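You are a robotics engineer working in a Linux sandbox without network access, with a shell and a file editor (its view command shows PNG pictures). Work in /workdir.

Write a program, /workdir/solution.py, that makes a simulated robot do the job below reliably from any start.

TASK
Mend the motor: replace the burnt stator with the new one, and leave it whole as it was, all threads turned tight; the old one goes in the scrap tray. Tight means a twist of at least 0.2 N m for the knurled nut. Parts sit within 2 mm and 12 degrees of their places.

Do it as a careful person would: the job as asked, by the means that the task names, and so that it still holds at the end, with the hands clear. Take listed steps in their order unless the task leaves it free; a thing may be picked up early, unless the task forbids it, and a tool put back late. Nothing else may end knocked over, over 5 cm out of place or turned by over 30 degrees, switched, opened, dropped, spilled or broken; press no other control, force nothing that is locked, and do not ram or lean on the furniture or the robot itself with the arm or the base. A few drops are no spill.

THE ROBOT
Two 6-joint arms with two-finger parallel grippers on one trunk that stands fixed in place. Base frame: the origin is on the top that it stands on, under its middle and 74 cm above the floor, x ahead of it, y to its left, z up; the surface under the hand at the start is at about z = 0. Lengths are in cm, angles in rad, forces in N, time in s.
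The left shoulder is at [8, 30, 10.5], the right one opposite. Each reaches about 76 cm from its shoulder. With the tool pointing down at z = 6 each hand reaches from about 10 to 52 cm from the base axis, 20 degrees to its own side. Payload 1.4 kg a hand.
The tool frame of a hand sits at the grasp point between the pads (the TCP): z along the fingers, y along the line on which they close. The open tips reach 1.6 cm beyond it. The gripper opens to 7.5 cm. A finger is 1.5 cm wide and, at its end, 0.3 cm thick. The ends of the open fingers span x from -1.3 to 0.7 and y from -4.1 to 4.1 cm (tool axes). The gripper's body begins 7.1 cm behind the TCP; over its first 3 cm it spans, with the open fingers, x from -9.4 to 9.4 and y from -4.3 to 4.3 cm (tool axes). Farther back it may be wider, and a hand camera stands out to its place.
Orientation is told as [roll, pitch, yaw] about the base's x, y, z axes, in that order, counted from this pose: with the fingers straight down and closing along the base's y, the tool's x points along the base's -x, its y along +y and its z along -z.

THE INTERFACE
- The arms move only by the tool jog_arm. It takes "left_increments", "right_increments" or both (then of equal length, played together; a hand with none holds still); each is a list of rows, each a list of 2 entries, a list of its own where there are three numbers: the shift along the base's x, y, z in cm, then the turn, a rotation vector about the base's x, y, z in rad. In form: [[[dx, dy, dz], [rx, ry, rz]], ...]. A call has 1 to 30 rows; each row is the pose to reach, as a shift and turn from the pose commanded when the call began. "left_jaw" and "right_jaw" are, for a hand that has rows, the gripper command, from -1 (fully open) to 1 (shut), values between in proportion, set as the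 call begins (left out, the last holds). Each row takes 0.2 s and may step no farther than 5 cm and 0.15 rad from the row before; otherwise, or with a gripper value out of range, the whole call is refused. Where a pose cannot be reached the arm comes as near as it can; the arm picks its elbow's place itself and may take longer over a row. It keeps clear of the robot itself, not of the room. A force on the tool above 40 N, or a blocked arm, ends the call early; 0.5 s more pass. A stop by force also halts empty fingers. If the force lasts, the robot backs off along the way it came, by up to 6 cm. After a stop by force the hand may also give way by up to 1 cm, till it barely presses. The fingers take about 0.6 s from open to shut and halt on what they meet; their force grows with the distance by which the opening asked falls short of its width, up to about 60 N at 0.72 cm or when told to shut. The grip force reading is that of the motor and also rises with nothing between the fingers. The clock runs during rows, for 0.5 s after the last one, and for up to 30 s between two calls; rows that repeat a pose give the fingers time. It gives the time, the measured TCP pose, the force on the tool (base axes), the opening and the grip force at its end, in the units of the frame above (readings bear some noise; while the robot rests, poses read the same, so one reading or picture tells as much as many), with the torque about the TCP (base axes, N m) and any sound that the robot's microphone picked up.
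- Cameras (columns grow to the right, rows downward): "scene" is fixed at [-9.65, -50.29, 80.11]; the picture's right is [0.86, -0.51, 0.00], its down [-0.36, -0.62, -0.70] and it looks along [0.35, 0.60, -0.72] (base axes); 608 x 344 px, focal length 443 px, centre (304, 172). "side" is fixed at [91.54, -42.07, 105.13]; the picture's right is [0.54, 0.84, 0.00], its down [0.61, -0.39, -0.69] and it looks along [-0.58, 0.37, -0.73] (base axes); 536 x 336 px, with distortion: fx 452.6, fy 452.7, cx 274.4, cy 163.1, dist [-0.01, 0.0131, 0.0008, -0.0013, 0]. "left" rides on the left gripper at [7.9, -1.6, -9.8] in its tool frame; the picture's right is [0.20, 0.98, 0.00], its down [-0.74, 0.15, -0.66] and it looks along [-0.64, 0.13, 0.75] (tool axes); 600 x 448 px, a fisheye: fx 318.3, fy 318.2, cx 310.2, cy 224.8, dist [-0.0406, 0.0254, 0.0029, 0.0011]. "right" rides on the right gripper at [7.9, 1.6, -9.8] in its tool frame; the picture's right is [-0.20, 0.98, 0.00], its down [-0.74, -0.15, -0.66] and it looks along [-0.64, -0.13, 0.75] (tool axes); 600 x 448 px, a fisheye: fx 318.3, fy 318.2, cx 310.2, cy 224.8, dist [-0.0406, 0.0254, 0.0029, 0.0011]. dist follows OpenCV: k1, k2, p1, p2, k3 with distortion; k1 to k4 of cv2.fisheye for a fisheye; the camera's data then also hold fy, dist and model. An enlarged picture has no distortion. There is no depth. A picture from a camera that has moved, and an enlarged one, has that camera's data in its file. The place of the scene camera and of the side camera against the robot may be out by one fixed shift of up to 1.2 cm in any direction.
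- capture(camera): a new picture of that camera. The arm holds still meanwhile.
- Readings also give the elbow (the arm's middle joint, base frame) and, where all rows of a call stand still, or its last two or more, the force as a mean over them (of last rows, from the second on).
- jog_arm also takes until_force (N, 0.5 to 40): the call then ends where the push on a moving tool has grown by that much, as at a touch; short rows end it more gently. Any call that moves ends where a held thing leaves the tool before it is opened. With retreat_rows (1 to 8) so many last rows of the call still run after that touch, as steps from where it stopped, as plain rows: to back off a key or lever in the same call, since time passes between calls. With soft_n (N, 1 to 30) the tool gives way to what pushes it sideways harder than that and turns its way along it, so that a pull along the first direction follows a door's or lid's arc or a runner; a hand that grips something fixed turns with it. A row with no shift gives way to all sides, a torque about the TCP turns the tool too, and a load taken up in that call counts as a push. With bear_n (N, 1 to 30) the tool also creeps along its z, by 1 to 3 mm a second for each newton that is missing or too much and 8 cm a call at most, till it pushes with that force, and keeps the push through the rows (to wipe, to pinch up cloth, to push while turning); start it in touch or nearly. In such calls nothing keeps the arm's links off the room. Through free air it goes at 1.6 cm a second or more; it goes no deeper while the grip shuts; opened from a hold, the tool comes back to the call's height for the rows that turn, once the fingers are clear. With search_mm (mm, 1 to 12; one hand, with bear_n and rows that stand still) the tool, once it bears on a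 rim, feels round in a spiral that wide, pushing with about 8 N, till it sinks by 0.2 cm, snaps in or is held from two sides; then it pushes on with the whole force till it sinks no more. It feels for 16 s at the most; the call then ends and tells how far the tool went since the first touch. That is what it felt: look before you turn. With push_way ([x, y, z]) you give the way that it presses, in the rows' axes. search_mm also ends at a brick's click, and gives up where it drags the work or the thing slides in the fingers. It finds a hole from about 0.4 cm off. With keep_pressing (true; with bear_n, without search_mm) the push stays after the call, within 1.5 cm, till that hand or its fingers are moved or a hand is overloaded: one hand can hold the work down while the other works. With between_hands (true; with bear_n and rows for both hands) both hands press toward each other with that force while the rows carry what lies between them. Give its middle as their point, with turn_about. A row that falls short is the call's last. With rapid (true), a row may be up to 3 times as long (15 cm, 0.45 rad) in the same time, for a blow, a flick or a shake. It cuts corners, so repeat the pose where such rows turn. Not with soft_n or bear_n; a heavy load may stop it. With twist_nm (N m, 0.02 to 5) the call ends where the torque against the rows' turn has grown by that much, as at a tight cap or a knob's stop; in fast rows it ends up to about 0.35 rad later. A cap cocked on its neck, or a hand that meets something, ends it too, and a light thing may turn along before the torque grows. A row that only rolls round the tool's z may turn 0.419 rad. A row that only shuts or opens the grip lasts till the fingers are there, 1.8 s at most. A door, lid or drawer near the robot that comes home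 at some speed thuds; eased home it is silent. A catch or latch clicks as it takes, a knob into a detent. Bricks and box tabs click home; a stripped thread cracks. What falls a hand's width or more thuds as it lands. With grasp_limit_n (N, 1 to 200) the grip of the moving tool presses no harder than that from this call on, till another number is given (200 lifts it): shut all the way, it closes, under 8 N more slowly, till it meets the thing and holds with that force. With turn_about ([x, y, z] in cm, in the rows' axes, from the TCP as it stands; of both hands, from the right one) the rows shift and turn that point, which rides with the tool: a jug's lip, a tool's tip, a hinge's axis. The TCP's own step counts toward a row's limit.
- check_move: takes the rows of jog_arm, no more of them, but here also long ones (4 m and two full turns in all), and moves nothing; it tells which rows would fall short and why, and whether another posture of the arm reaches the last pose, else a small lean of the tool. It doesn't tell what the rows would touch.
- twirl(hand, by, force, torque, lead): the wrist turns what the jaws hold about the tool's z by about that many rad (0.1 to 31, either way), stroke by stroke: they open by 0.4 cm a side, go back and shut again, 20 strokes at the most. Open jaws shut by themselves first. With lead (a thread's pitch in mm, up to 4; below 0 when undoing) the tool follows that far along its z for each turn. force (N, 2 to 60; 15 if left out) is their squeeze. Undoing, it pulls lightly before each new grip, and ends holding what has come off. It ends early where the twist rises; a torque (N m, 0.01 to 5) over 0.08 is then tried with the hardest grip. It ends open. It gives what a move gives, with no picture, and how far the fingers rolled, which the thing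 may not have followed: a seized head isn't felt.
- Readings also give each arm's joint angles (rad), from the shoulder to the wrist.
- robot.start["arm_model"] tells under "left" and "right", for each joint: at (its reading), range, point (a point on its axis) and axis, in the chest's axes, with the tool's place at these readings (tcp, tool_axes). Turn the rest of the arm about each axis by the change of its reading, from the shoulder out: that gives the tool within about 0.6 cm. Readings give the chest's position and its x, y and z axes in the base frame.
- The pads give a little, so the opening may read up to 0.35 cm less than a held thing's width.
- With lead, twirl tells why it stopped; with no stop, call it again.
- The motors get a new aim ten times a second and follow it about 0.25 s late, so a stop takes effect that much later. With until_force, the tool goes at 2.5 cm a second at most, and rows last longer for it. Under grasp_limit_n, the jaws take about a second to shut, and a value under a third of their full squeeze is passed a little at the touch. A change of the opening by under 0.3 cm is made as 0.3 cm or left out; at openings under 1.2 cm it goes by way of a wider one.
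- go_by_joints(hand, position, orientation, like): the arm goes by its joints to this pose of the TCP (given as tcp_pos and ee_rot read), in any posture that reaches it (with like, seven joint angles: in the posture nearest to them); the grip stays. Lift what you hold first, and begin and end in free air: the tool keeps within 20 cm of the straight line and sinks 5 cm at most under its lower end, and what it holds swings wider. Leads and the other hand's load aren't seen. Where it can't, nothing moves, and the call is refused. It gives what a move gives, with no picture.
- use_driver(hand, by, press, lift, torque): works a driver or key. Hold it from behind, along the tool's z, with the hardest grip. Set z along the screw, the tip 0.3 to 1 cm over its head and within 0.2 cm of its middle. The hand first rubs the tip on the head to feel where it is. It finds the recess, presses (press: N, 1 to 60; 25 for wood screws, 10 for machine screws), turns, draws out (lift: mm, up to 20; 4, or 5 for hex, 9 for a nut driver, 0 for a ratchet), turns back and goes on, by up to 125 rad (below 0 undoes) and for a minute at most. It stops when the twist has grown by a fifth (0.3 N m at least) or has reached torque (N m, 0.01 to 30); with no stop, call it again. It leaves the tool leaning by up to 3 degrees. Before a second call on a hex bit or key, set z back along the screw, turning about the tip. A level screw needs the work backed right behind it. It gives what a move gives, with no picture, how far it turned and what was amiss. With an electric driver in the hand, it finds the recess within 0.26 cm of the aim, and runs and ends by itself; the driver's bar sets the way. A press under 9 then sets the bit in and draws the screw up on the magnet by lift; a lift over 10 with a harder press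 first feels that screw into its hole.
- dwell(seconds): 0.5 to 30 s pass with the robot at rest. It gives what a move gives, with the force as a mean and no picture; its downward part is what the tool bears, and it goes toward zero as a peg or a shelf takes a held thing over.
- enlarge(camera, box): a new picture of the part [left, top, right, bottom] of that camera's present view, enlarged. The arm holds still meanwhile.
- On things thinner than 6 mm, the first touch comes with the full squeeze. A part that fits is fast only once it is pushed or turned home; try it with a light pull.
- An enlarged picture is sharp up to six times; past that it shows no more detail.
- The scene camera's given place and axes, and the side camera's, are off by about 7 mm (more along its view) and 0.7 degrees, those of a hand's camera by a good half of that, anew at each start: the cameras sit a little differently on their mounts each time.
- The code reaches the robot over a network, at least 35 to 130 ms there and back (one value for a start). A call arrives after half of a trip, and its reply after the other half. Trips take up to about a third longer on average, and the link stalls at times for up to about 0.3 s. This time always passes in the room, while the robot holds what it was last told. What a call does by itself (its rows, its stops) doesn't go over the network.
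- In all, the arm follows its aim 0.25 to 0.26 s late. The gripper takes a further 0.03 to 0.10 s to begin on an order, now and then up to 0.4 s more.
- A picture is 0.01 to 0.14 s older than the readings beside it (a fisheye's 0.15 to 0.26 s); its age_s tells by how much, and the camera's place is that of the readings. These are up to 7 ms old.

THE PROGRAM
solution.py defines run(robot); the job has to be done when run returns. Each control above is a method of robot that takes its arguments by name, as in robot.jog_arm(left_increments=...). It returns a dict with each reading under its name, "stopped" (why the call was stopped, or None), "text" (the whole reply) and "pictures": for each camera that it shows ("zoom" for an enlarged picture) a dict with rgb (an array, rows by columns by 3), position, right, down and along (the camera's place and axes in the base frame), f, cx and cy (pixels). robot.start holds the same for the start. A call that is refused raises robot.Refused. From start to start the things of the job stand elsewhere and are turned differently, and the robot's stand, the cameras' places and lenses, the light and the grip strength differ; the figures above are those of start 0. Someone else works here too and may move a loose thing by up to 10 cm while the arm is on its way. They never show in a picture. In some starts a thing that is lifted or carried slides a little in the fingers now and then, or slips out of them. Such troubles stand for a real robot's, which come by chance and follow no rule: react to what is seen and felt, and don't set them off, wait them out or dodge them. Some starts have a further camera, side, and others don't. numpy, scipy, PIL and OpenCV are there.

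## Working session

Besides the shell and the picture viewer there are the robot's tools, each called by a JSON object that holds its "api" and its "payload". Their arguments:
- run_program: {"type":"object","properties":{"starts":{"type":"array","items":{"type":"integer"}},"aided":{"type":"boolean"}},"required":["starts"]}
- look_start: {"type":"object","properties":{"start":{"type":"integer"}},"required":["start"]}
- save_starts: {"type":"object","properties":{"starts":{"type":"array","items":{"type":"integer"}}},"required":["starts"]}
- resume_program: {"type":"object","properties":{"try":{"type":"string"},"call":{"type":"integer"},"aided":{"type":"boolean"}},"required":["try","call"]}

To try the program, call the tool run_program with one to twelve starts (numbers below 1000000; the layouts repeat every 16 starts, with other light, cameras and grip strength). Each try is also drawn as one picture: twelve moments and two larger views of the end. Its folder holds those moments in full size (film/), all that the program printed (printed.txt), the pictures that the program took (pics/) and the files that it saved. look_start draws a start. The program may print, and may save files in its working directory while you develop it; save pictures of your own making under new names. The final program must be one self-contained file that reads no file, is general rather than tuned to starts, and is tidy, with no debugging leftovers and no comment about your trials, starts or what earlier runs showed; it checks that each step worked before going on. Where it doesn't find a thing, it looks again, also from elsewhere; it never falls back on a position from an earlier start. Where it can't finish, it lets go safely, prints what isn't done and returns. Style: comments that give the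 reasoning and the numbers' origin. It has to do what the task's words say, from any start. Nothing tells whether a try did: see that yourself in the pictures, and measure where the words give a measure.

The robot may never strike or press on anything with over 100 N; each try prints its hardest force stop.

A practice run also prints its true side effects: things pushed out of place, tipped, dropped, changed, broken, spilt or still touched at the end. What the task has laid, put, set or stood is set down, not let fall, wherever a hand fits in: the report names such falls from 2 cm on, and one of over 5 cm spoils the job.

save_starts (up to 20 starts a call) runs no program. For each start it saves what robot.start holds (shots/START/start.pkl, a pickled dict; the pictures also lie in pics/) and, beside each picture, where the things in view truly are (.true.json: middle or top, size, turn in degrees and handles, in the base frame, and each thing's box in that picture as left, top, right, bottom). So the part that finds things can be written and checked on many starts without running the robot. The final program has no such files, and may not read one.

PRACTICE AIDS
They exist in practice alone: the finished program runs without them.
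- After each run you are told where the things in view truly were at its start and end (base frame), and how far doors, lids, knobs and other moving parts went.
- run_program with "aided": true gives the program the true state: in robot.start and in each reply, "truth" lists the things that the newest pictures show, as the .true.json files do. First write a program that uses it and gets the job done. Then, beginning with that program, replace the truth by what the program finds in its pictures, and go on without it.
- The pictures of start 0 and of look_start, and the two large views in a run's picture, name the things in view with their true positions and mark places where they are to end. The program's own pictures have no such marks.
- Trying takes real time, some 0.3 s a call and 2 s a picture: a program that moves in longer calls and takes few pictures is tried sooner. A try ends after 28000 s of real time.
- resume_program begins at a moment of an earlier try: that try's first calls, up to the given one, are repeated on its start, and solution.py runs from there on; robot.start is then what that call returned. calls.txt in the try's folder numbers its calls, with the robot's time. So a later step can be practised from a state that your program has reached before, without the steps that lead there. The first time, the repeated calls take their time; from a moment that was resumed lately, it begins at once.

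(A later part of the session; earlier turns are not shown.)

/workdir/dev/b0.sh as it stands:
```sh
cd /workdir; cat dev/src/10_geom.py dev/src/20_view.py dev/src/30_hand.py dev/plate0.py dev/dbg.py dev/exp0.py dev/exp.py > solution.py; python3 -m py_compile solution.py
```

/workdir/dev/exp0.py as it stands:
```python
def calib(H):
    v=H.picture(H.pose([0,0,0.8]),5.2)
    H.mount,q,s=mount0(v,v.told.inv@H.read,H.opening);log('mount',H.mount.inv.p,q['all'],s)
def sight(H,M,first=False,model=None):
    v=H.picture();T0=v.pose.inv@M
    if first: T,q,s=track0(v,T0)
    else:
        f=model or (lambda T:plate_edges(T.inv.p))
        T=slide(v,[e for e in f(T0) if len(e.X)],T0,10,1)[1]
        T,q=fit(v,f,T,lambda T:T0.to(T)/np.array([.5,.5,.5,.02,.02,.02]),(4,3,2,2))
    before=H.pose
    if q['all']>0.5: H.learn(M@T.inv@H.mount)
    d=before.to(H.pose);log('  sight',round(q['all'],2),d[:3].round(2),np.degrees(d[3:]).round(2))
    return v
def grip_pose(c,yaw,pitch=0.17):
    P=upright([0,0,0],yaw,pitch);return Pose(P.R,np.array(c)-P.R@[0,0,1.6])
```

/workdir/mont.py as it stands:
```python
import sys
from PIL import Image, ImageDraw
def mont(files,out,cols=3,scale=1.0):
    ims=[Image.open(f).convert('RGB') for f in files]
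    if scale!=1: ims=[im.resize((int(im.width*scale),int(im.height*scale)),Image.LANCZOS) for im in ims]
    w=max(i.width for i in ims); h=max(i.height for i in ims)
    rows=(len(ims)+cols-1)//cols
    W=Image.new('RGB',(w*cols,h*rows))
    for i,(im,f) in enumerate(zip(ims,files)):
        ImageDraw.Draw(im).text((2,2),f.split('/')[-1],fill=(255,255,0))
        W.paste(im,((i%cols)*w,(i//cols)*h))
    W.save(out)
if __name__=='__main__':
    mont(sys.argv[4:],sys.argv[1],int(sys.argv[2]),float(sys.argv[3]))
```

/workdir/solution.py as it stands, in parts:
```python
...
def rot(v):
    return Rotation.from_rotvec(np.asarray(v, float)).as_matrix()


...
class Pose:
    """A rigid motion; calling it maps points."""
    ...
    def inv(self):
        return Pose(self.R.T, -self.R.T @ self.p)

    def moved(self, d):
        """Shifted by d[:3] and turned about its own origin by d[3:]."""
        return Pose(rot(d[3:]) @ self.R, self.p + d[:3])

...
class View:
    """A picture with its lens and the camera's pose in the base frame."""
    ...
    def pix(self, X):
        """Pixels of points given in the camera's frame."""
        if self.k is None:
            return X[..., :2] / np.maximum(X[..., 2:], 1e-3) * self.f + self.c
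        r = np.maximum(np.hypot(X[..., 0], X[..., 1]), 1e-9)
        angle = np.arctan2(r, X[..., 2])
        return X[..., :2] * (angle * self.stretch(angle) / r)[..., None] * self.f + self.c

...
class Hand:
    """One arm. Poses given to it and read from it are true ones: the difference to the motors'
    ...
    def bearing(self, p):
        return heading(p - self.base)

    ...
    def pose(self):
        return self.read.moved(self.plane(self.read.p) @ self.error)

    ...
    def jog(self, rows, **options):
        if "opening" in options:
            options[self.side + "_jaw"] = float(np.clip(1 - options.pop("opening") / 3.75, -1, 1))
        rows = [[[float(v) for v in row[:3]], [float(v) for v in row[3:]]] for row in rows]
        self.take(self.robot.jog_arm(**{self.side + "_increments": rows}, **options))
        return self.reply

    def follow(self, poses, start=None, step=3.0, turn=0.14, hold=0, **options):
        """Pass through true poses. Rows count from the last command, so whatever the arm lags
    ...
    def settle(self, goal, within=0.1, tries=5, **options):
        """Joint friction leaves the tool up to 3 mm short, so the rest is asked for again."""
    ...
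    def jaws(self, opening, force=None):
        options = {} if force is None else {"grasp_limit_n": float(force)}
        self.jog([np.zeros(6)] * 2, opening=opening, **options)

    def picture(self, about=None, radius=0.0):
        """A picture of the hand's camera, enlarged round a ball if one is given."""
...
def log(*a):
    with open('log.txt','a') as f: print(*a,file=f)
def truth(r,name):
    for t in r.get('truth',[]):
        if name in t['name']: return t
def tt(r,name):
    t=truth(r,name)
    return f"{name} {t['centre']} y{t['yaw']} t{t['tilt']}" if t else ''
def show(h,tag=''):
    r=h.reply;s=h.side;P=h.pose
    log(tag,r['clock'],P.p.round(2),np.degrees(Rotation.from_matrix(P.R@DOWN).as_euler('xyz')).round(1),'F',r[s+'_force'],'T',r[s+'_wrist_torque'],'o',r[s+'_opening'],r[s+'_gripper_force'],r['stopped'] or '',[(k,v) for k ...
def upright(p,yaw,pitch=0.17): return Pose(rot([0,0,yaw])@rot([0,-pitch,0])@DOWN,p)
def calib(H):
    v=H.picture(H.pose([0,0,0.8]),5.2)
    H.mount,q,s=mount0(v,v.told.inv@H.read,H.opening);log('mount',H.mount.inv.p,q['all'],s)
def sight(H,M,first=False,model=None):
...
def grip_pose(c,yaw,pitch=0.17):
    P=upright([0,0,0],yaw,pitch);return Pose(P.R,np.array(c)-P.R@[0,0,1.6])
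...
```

View /workdir/pics/a.png

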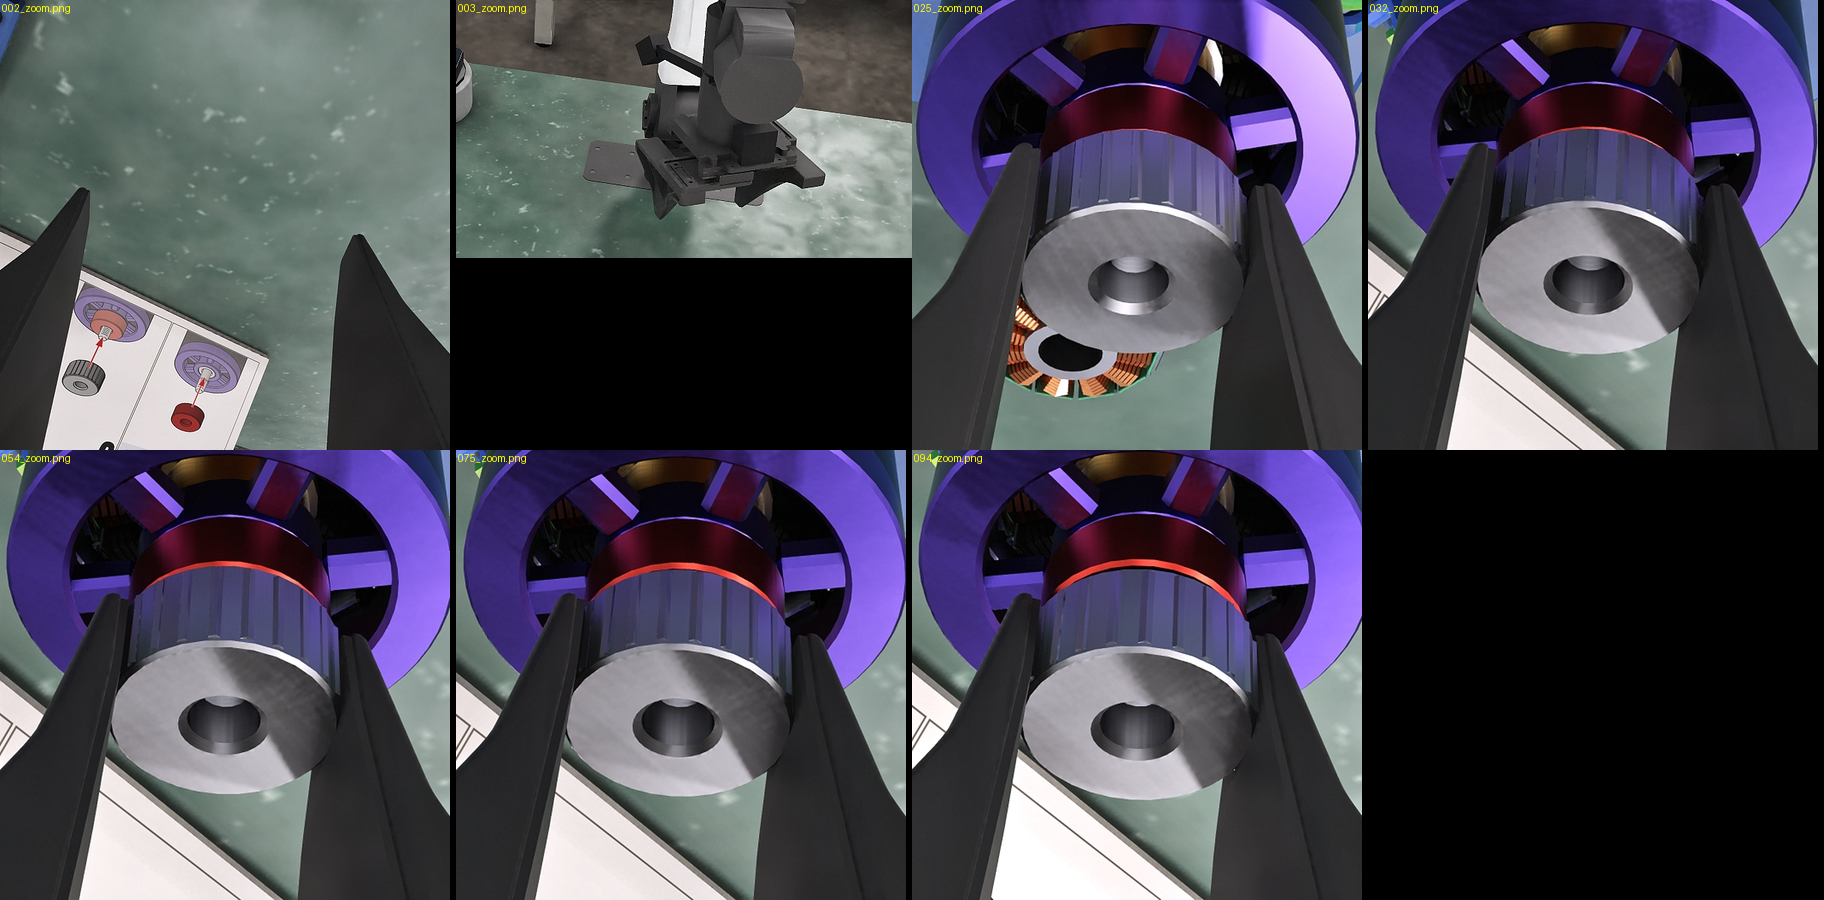

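```bash
cd /workdir
cat > dev/exp.py <<'EOF'
def run(robot):
    L=Hand(robot,'left');t=truth(robot.start,'nut');M=Pose(rot([0,0,np.radians(t['yaw']+90)]),[*t['centre'][:2],0])
    az=L.bearing(M.p);D=[]
    def rec(tag,about=None,rad=0,name=''):
        L.picture(about,rad) if about is not None else None
        D.append((tag,L.pose.R,L.pose.p,L.opening))
    def sc(name):
        r=robot.capture(camera='scene');log('   ',tt(r,name))
    L.follow([upright([24,32,14],0.5)],hold=1);calib(L)
    L.follow([grip_pose(M.p+[0,0,13],az)]);sight(L,M,True)
    L.settle(grip_pose(M.p+[0,0,12.5],az));sight(L,M)
    A=1.5;y0=az
    L.follow([grip_pose(M.p+[0,0,12.5],y0-A)],opening=4.4)
    z=9.38
    for k in range(20):
        G=grip_pose(M.p+[0,0,z],y0-A)
        L.settle(G,0.2,2,step=1);sight(L,M);L.settle(G,0.1,3)
        L.jaws(0,25);show(L,'shut')
        L.follow([grip_pose(M.p+[0,0,z+0.02*a],y0-A+a) for a in np.arange(1,23)/22*2*A],start=G);show(L,'turned')
        z+=0.06;z0=L.pose.p[2]
        if k>=4:
            L.jog([[0,0,0.35,0,0,0],[0,0,0.7,0,0,0],[0,0,0.7,0,0,0]]);show(L,'pull');sc('nut')
            if L.pose.p[2]-z0>0.3: break
            L.jog([[0,0,-0.7,0,0,0]])
        L.jaws(4.4)
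        L.follow([grip_pose(M.p+[0,0,z],y0+A-a) for a in np.arange(1,23)/22*2*A])
    def up(z,yaw):
        P=L.pose;tip=P([0,0,1.6]);L.follow([Pose(P.R,P.p+[0,0,z-tip[2]])],step=0.7);show(L,'up')
        L.follow([grip_pose(M.p+[0,0,z],yaw)])
    def park(name,xy,h,z,wide):
        sight(L,M);rec('held '+name,L.pose([0,0,1]),max(2.4,wide*0.75));sc(name)
        p=np.array([*xy,0]);yaw=L.bearing(p)
        L.follow([grip_pose(p+[0,0,z],yaw),grip_pose(p+[0,0,h+1.5],yaw)]);L.settle(grip_pose(p+[0,0,h+1.0],yaw),0.15,2)
        for dz in (0.5,0.2,0,-0.2,-0.4):
            L.jog([[0,0,-(0.5 if dz==0.5 else 0.3 if dz==0.2 else 0.2),0,0,0]]);show(L,f'down {h+dz+1.576:.2f}')
        L.jog([[0,0,0.3,0,0,0]]);L.jaws(min(7.5,wide+2));L.follow([grip_pose(p+[0,0,h+4.5],yaw)],step=1.5);sc(name)
        L.picture();rec('table '+name,p+[0,0,0.6],max(2.5,wide*0.8))
        L.follow([grip_pose(p+[0,0,12.5],yaw)])
    up(12,az);park('nut',(23,14),0.18,12,2.7)
    for name,tips,bottom,wide,xy,lift in(('collar',8.5,8.3,2.5,(21,22),11.5),('bell',5.6,4.0,5.7,(24,31),12.8),('spacer',6.7,6.5,2.0,(33,33),11.5),('burnt',4.7,4.3,4.5,(24,6),11.7)):
        L.follow([grip_pose(M.p+[0,0,12.5],az)],opening=min(7.5,wide+2));sight(L,M)
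        rec('shaft '+name,M.p+[0,0,7.5],4.2)
        G=grip_pose(M.p+[0,0,tips],az)
        L.settle(G.moved([0,0,1,0,0,0]),0.2,2,step=1.5);sight(L,M);L.settle(G,0.08,4);L.jaws(0,20);show(L,'shut '+name)
        rec('gripped '+name,L.pose([0,0,1]),max(2.4,wide*0.75))
        for zz in np.arange(tips+0.5,lift+0.1,0.8):
            L.follow([grip_pose(M.p+[0,0,zz],az)]);show(L,'lift')
        L.follow([grip_pose(M.p+[0,0,lift],az)])
        park(name,xy,tips-bottom,lift,wide)
    for yaw,pit in((0,0.17),(1.3,0.17),(-1.3,0.17)):
        L.follow([grip_pose(M.p+[0,0,11.5],az+yaw,pit)],opening=7.5);sight(L,M);rec('bare',M.p+[0,0,7],5)
    s=View(robot.start['pictures']['scene']);u=s.pix(s.pose.inv(M.p+[0,0,5]))
    L.follow([upright([24,32,14],0.5)])
    robot.enlarge(camera='scene',box=[int(u[0]-45),int(u[1]-28),int(u[0]+45),int(u[1]+28)])
    _pk.dump((D,L.mount.R,L.mount.p),open('data.pkl','wb'))
EOF
sh dev/b0.sh
```

```text
(no output)
```

{"api": "run_program", "payload": {"starts": [2], "aided": true}}

```text
start 2: the program ran to its end; ended at 377 s after 319 calls; force stops 0; side effects: none; picture: runs/008_start2/film.png
truly, at the start (base frame, cm): new stator middle [37.8, 5.7, 1.1], turned -178.0 degrees; brass spacer middle [36.0, 18.0, 7.0], turned -90.0 degrees; purple rotor bell middle [36.0, 18.0, 6.1], turned -90.0 degrees; red collar middle [36.0, 18.0, 8.7], turned -90.0 degrees; knurled nut middle [36.0, 18.0, 9.8], turned -90.0 degrees; burnt stator middle [36.0, 18.0, 5.4], turned -90.0 degrees; mend scrap top [35.7, -16.4, 0.4], turned -79.0 degrees; leaflet middle [57.1, 33.0, 13.3], turned -93.0 degrees; scrap tray middle [35.7, -16.4, 1.1], turned -79.0 degrees
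truly, at the end (base frame, cm): new stator middle [37.8, 5.7, 1.1], turned -178.0 degrees; brass spacer middle [32.9, 33.7, 0.5], turned -60.0 degrees; purple rotor bell middle [24.2, 31.6, 2.2], turned -65.0 degrees; red collar middle [21.2, 21.7, 0.5], turned -95.0 degrees; knurled nut middle [23.1, 13.4, 0.7], turned -127.0 degrees; burnt stator middle [23.9, 5.1, 1.1], turned -122.0 degrees; mend scrap top [35.7, -16.4, 0.4], turned -79.0 degrees; scrap tray middle [35.7, -16.4, 1.1], turned -79.0 degrees; leaflet middle [57.1, 33.0, 13.3], turned -93.0 degrees
```

```bash
cd /workdir; d=$(ls -d runs/* | tail -1); grep -v -E "sight|^shut [0-9]" $d/log.txt | cut -c1-125 | awk 'NR>4' | head -75; python3 mont.py pics/a.png 5 0.63 $(ls $d/pics/*zoom.png | tail -n +2)
```

```text
turned 67.0 [36.13 17.78 11.15] [ -0.6 -10.9  63.4] F [-1.5, -0.2, -0.2] T [0.12, 0.09, -0.09] o 2.64 21.1  
turned 83.6 [36.1  17.77 11.34] [  0.7 -10.2  64.1] F [-0.5, 0.7, 0.2] T [-0.04, -0.11, -0.05] o 2.68 21.9  
pull 84.8 [36.07 17.77 11.37] [  1.2 -10.2  63.9] F [-4.1, 1.5, -3.1] T [-0.02, -0.16, -0.08] o 2.68 21.7  
    nut [36.0, 18.0, 10.1] y47.0 t0
turned 102.2 [36.1  17.73 11.29] [  0.6 -11.3  63.6] F [-4.0, 2.8, 0.2] T [-0.07, 0.04, -0.07] o 2.62 21.2  
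pull 103.4 [36.07 17.73 11.34] [  1.4 -11.2  63.5] F [-4.3, 2.6, -5.4] T [-0.1, -0.18, -0.07] o 2.64 21.4  
    nut [36.0, 18.0, 10.2] y-143.0 t0
turned 120.5 [36.2  17.83 11.37] [ -0.4 -11.2  63.7] F [-0.9, 0.8, 0.1] T [-0.02, 0.04, -0.07] o 2.6 26.7  
pull 121.7 [36.16 17.84 11.42] [  0.3 -11.1  63.8] F [-7.4, 3.3, -7.5] T [-0.11, -0.38, -0.06] o 2.6 27.2  
    nut [36.0, 18.0, 10.3] y31.0 t0
turned 138.2 [36.16 17.86 11.41] [ -0.3 -11.2  63.6] F [-5.5, 1.1, -0.1] T [0.0, -0.1, -0.08] o 2.64 21.3  
pull 139.4 [36.07 17.78 11.46] [  0.2 -11.1  63.6] F [-4.9, 1.3, -4.5] T [-0.03, -0.19, -0.11] o 2.66 21.4  
    nut [36.0, 18.0, 10.3] y-157.0 t0
turned 156.1 [36.11 17.8  11.51] [  0.4 -10.5  63.7] F [-3.0, 0.8, -0.8] T [-0.04, 0.02, -0.08] o 2.64 26.5  
pull 157.3 [36.09 17.81 11.56] [  0.9 -10.4  63.8] F [-5.4, 0.9, -7.4] T [-0.08, -0.07, -0.04] o 2.66 26.7  
    nut [36.0, 18.0, 10.4] y14.0 t0
turned 174.5 [36.13 17.68 11.51] [  0.2 -10.5  63.4] F [1.3, 0.4, -1.1] T [-0.08, -0.01, -0.06] o 2.62 20.5  
pull 175.7 [36.02 17.68 11.56] [  0.9 -10.5  64. ] F [-4.1, 3.4, -7.7] T [-0.14, -0.12, -0.02] o 2.62 21.2  
    nut [36.0, 18.0, 10.4] y-175.0 t0
turned 193.0 [36.   17.65 11.56] [-0.2 -9.7 63.6] F [-0.7, -0.4, -1.2] T [-0.02, -0.12, -0.06] o 2.64 26.8  
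pull 194.2 [35.94 17.67 11.58] [ 0.3 -9.8 63.5] F [-4.9, 0.4, -8.0] T [-0.07, -0.05, -0.08] o 2.64 26.2  
    nut [36.0, 18.0, 10.5] y-2.0 t0
turned 211.6 [36.15 17.81 11.6 ] [ -0.5 -10.2  63.4] F [-1.4, 0.8, -0.4] T [0.09, 0.01, -0.09] o 2.66 21.1  
pull 212.8 [36.11 17.88 11.63] [ -0.3 -10.1  63.6] F [-3.8, 1.9, -2.9] T [-0.02, -0.01, -0.05] o 2.66 21.3  
    nut [36.0, 18.0, 10.6] y168.0 t0
turned 230.8 [36.07 17.65 11.7 ] [-0.5 -9.2 63.9] F [-1.0, 0.2, -0.5] T [-0.04, -0.05, -0.03] o 2.64 21.2  
pull 232.0 [35.73 17.72 12.32] [ 0.3 -9.1 63.9] F [-2.4, 0.8, -0.8] T [-0.06, 0.0, -0.01] o 2.64 21.3  
    nut [35.6, 18.2, 11.2] y-20.0 t1
up 233.1 [35.72 17.72 13.72] [ 0.3 -9.1 63.9] F [-5.5, 2.9, -4.0] T [-0.07, -0.06, 0.0] o 2.64 20.6  
    nut [36.2, 18.8, 12.4] y-105.0 t1
down 2.26 241.0 [22.92 14.22  2.42] [  0.2  -9.9 -43.1] F [0.5, 0.6, 1.0] T [0.0, 0.07, 0.0] o 2.64 20.8  
down 1.96 241.8 [22.91 14.28  2.14] [  0.2  -9.9 -43. ] F [-0.1, -0.8, 1.1] T [0.02, 0.02, 0.03] o 2.64 21.2  
down 1.76 242.6 [23.04 14.2   2.01] [  0.2 -10.  -43. ] F [-0.4, -0.3, 1.3] T [0.01, 0.05, 0.05] o 2.64 21.0  
down 1.56 243.4 [23.04 14.19  1.97] [  0.2 -10.  -43. ] F [1.3, -1.2, 4.0] T [0.02, 0.01, 0.03] o 2.64 20.6  
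down 1.36 244.2 [23.05 14.19  1.96] [  0.1 -10.  -42.9] F [0.3, -0.8, 4.2] T [-0.05, -0.03, 0.03] o 2.64 21.5  
    nut [23.1, 13.4, 0.7] y-127.0 t0
shut collar 257.2 [35.71 18.   10.01] [  0.  -10.1 -21.9] F [-0.6, 1.4, 1.1] T [-0.04, -0.02, -0.03] o 2.48 16.3  
lift 258.1 [35.77 18.1  10.43] [ -0.   -9.8 -21.6] F [-2.8, 1.3, -0.6] T [0.0, -0.05, -0.04] o 2.48 16.6  
lift 258.9 [35.75 18.14 11.31] [ -0.1  -9.6 -21.6] F [-2.7, 1.3, -2.6] T [0.03, -0.06, 0.0] o 2.48 16.0  
lift 259.6 [35.78 18.03 12.16] [  0.1  -9.7 -21.9] F [-5.1, 1.1, -1.9] T [-0.05, -0.05, 0.01] o 2.48 16.1  
lift 260.4 [35.73 18.14 12.92] [  0.1  -9.5 -21.9] F [-3.3, 2.2, -3.2] T [0.02, -0.06, 0.02] o 2.48 16.3  
    collar [36.0, 18.0, 11.6] y-89.0 t0
down 2.28 266.5 [20.81 21.97  5.28] [  0.  -10.7 -28.2] F [1.2, -0.1, 2.9] T [0.2, 0.38, -0.01] o 2.48 16.6  [('left hand out
down 1.98 267.3 [20.81 21.97  5.28] [  0.  -10.7 -28.2] F [0.1, -0.4, 2.8] T [0.21, 0.42, -0.01] o 2.48 16.3  [('left hand ou
down 1.78 268.1 [20.86 21.93  5.21] [  0.  -10.8 -28.2] F [0.3, -0.2, 2.0] T [0.11, 0.21, -0.01] o 2.48 16.0  
down 1.58 269.4 [20.82 21.95  5.06] [ -0.1 -10.4 -28.1] F [1.6, -1.1, 1.6] T [0.17, 0.31, 0.01] o 2.48 15.7  
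down 1.38 270.4 [20.83 21.96  5.05] [  0.  -10.4 -28. ] F [3.4, -3.2, 2.4] T [0.2, 0.26, 0.05] o 2.48 16.4  
    collar [21.2, 21.7, 0.5] y-95.0 t0
shut bell 282.4 [35.73 18.07  7.14] [ -0.4  -9.6 -21.3] F [0.6, 0.8, 0.3] T [-0.08, 0.01, -0.05] o 5.68 16.4  
lift 283.3 [35.72 18.05  7.16] [ -0.2  -9.6 -21.6] F [-2.9, 1.5, -1.9] T [-0.06, 0.01, 0.04] o 5.68 16.5  
lift 284.1 [35.72 18.15  8.02] [ -0.2  -9.2 -21.4] F [-2.7, 0.7, -5.5] T [-0.06, -0.01, 0.05] o 5.68 16.7  
lift 284.9 [35.71 18.1   9.15] [  0.2  -9.3 -21.7] F [0.0, -0.4, -4.0] T [0.03, 0.01, 0.03] o 5.68 16.8  
lift 285.7 [35.61 18.19 10.07] [  0.2  -9.3 -22. ] F [-0.6, -0.6, -3.6] T [-0.08, -0.01, 0.03] o 5.68 16.3  
lift 286.5 [35.77 18.18 10.98] [  0.2  -9.9 -22. ] F [1.5, -0.2, -2.6] T [-0.01, -0.01, -0.02] o 5.68 16.2  
lift 287.3 [35.78 18.11 11.69] [  0.2  -9.9 -22. ] F [-0.2, 0.6, -4.2] T [-0.03, -0.03, -0.03] o 5.68 16.3  
lift 288.1 [35.77 18.09 12.75] [  0.1  -9.9 -22. ] F [-0.4, 1.4, -3.0] T [-0.03, 0.0, 0.01] o 5.68 17.3  
lift 288.9 [35.77 18.2  13.25] [  0.1  -9.8 -21.8] F [-3.0, 0.8, -4.4] T [0.01, -0.04, 0.01] o 5.68 16.6  
lift 289.7 [35.74 18.06 14.26] [  0.1 -10.  -21.6] F [-3.7, 2.0, -3.7] T [-0.01, -0.03, -0.01] o 5.68 15.7  
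    bell [36.1, 18.0, 13.6] y-90.0 t1
down 3.68 295.0 [23.72 31.03  3.71] [ 0.1 -9.8  3.3] F [0.9, -0.5, 0.5] T [0.03, 0.09, 0.07] o 5.68 16.7  
down 3.38 295.8 [23.82 31.04  3.46] [  0.1 -10.    3.3] F [0.8, -2.2, 0.7] T [0.08, 0.26, 0.05] o 5.68 16.0  
down 3.18 296.6 [23.88 30.99  3.29] [  0.1 -10.    3.2] F [1.0, 0.9, -0.1] T [0.03, 0.17, 0.01] o 5.68 16.4  
down 2.98 297.4 [23.92 31.02  3.21] [  0.1 -10.2   3.3] F [2.4, -0.1, 1.6] T [0.0, 0.24, 0.03] o 5.68 16.2  
down 2.78 298.2 [23.94 31.02  3.19] [  0.1 -10.2   3.3] F [0.0, -1.5, 2.7] T [-0.01, 0.22, 0.01] o 5.68 16.4  
    bell [24.2, 31.6, 2.2] y-65.0 t0
shut spacer 312.6 [35.79 18.07  8.26] [  0.5 -10.1 -21.8] F [0.5, 0.8, 2.4] T [0.0, -0.01, -0.03] o 2.0 16.3  
lift 313.6 [35.75 18.03  8.34] [  0.5 -10.  -21.9] F [1.3, 0.2, -0.6] T [0.01, -0.01, -0.03] o 2.0 16.2  
lift 314.6 [35.79 18.14  9.54] [  0.2  -9.5 -21.9] F [2.0, -1.0, -0.1] T [0.1, 0.02, 0.02] o 2.0 16.1  
lift 315.3 [35.78 18.11  9.96] [  0.3  -9.3 -21.9] F [-1.1, 0.4, -2.1] T [0.0, -0.04, -0.01] o 1.98 15.8  
lift 316.6 [35.81 18.15 10.87] [  0.1  -9.5 -21.8] F [-0.2, -0.9, -2.2] T [0.0, -0.07, 0.03] o 2.0 16.2  
lift 317.4 [35.45 18.05 12.  ] [ -0.2  -8.8 -21.9] F [1.1, 0.3, -2.0] T [0.06, -0.07, -0.04] o 2.0 16.3  
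lift 318.2 [35.61 17.91 12.93] [ -0.6  -9.7 -21.8] F [0.1, 0.2, -2.3] T [-0.03, -0.04, -0.02] o 2.0 16.1  
    spacer [35.8, 17.8, 12.0] y-89.0 t1
down 2.28 325.1 [32.82 32.98  2.25] [-0.  -9.7  6.2] F [0.9, -0.8, 0.9] T [0.0, 0.07, 0.03] o 1.98 17.1  
down 1.98 325.9 [32.82 33.    1.87] [-0.  -9.7  6.3] F [-3.4, -0.5, 0.8] T [0.0, -0.03, 0.04] o 1.98 16.3  
```

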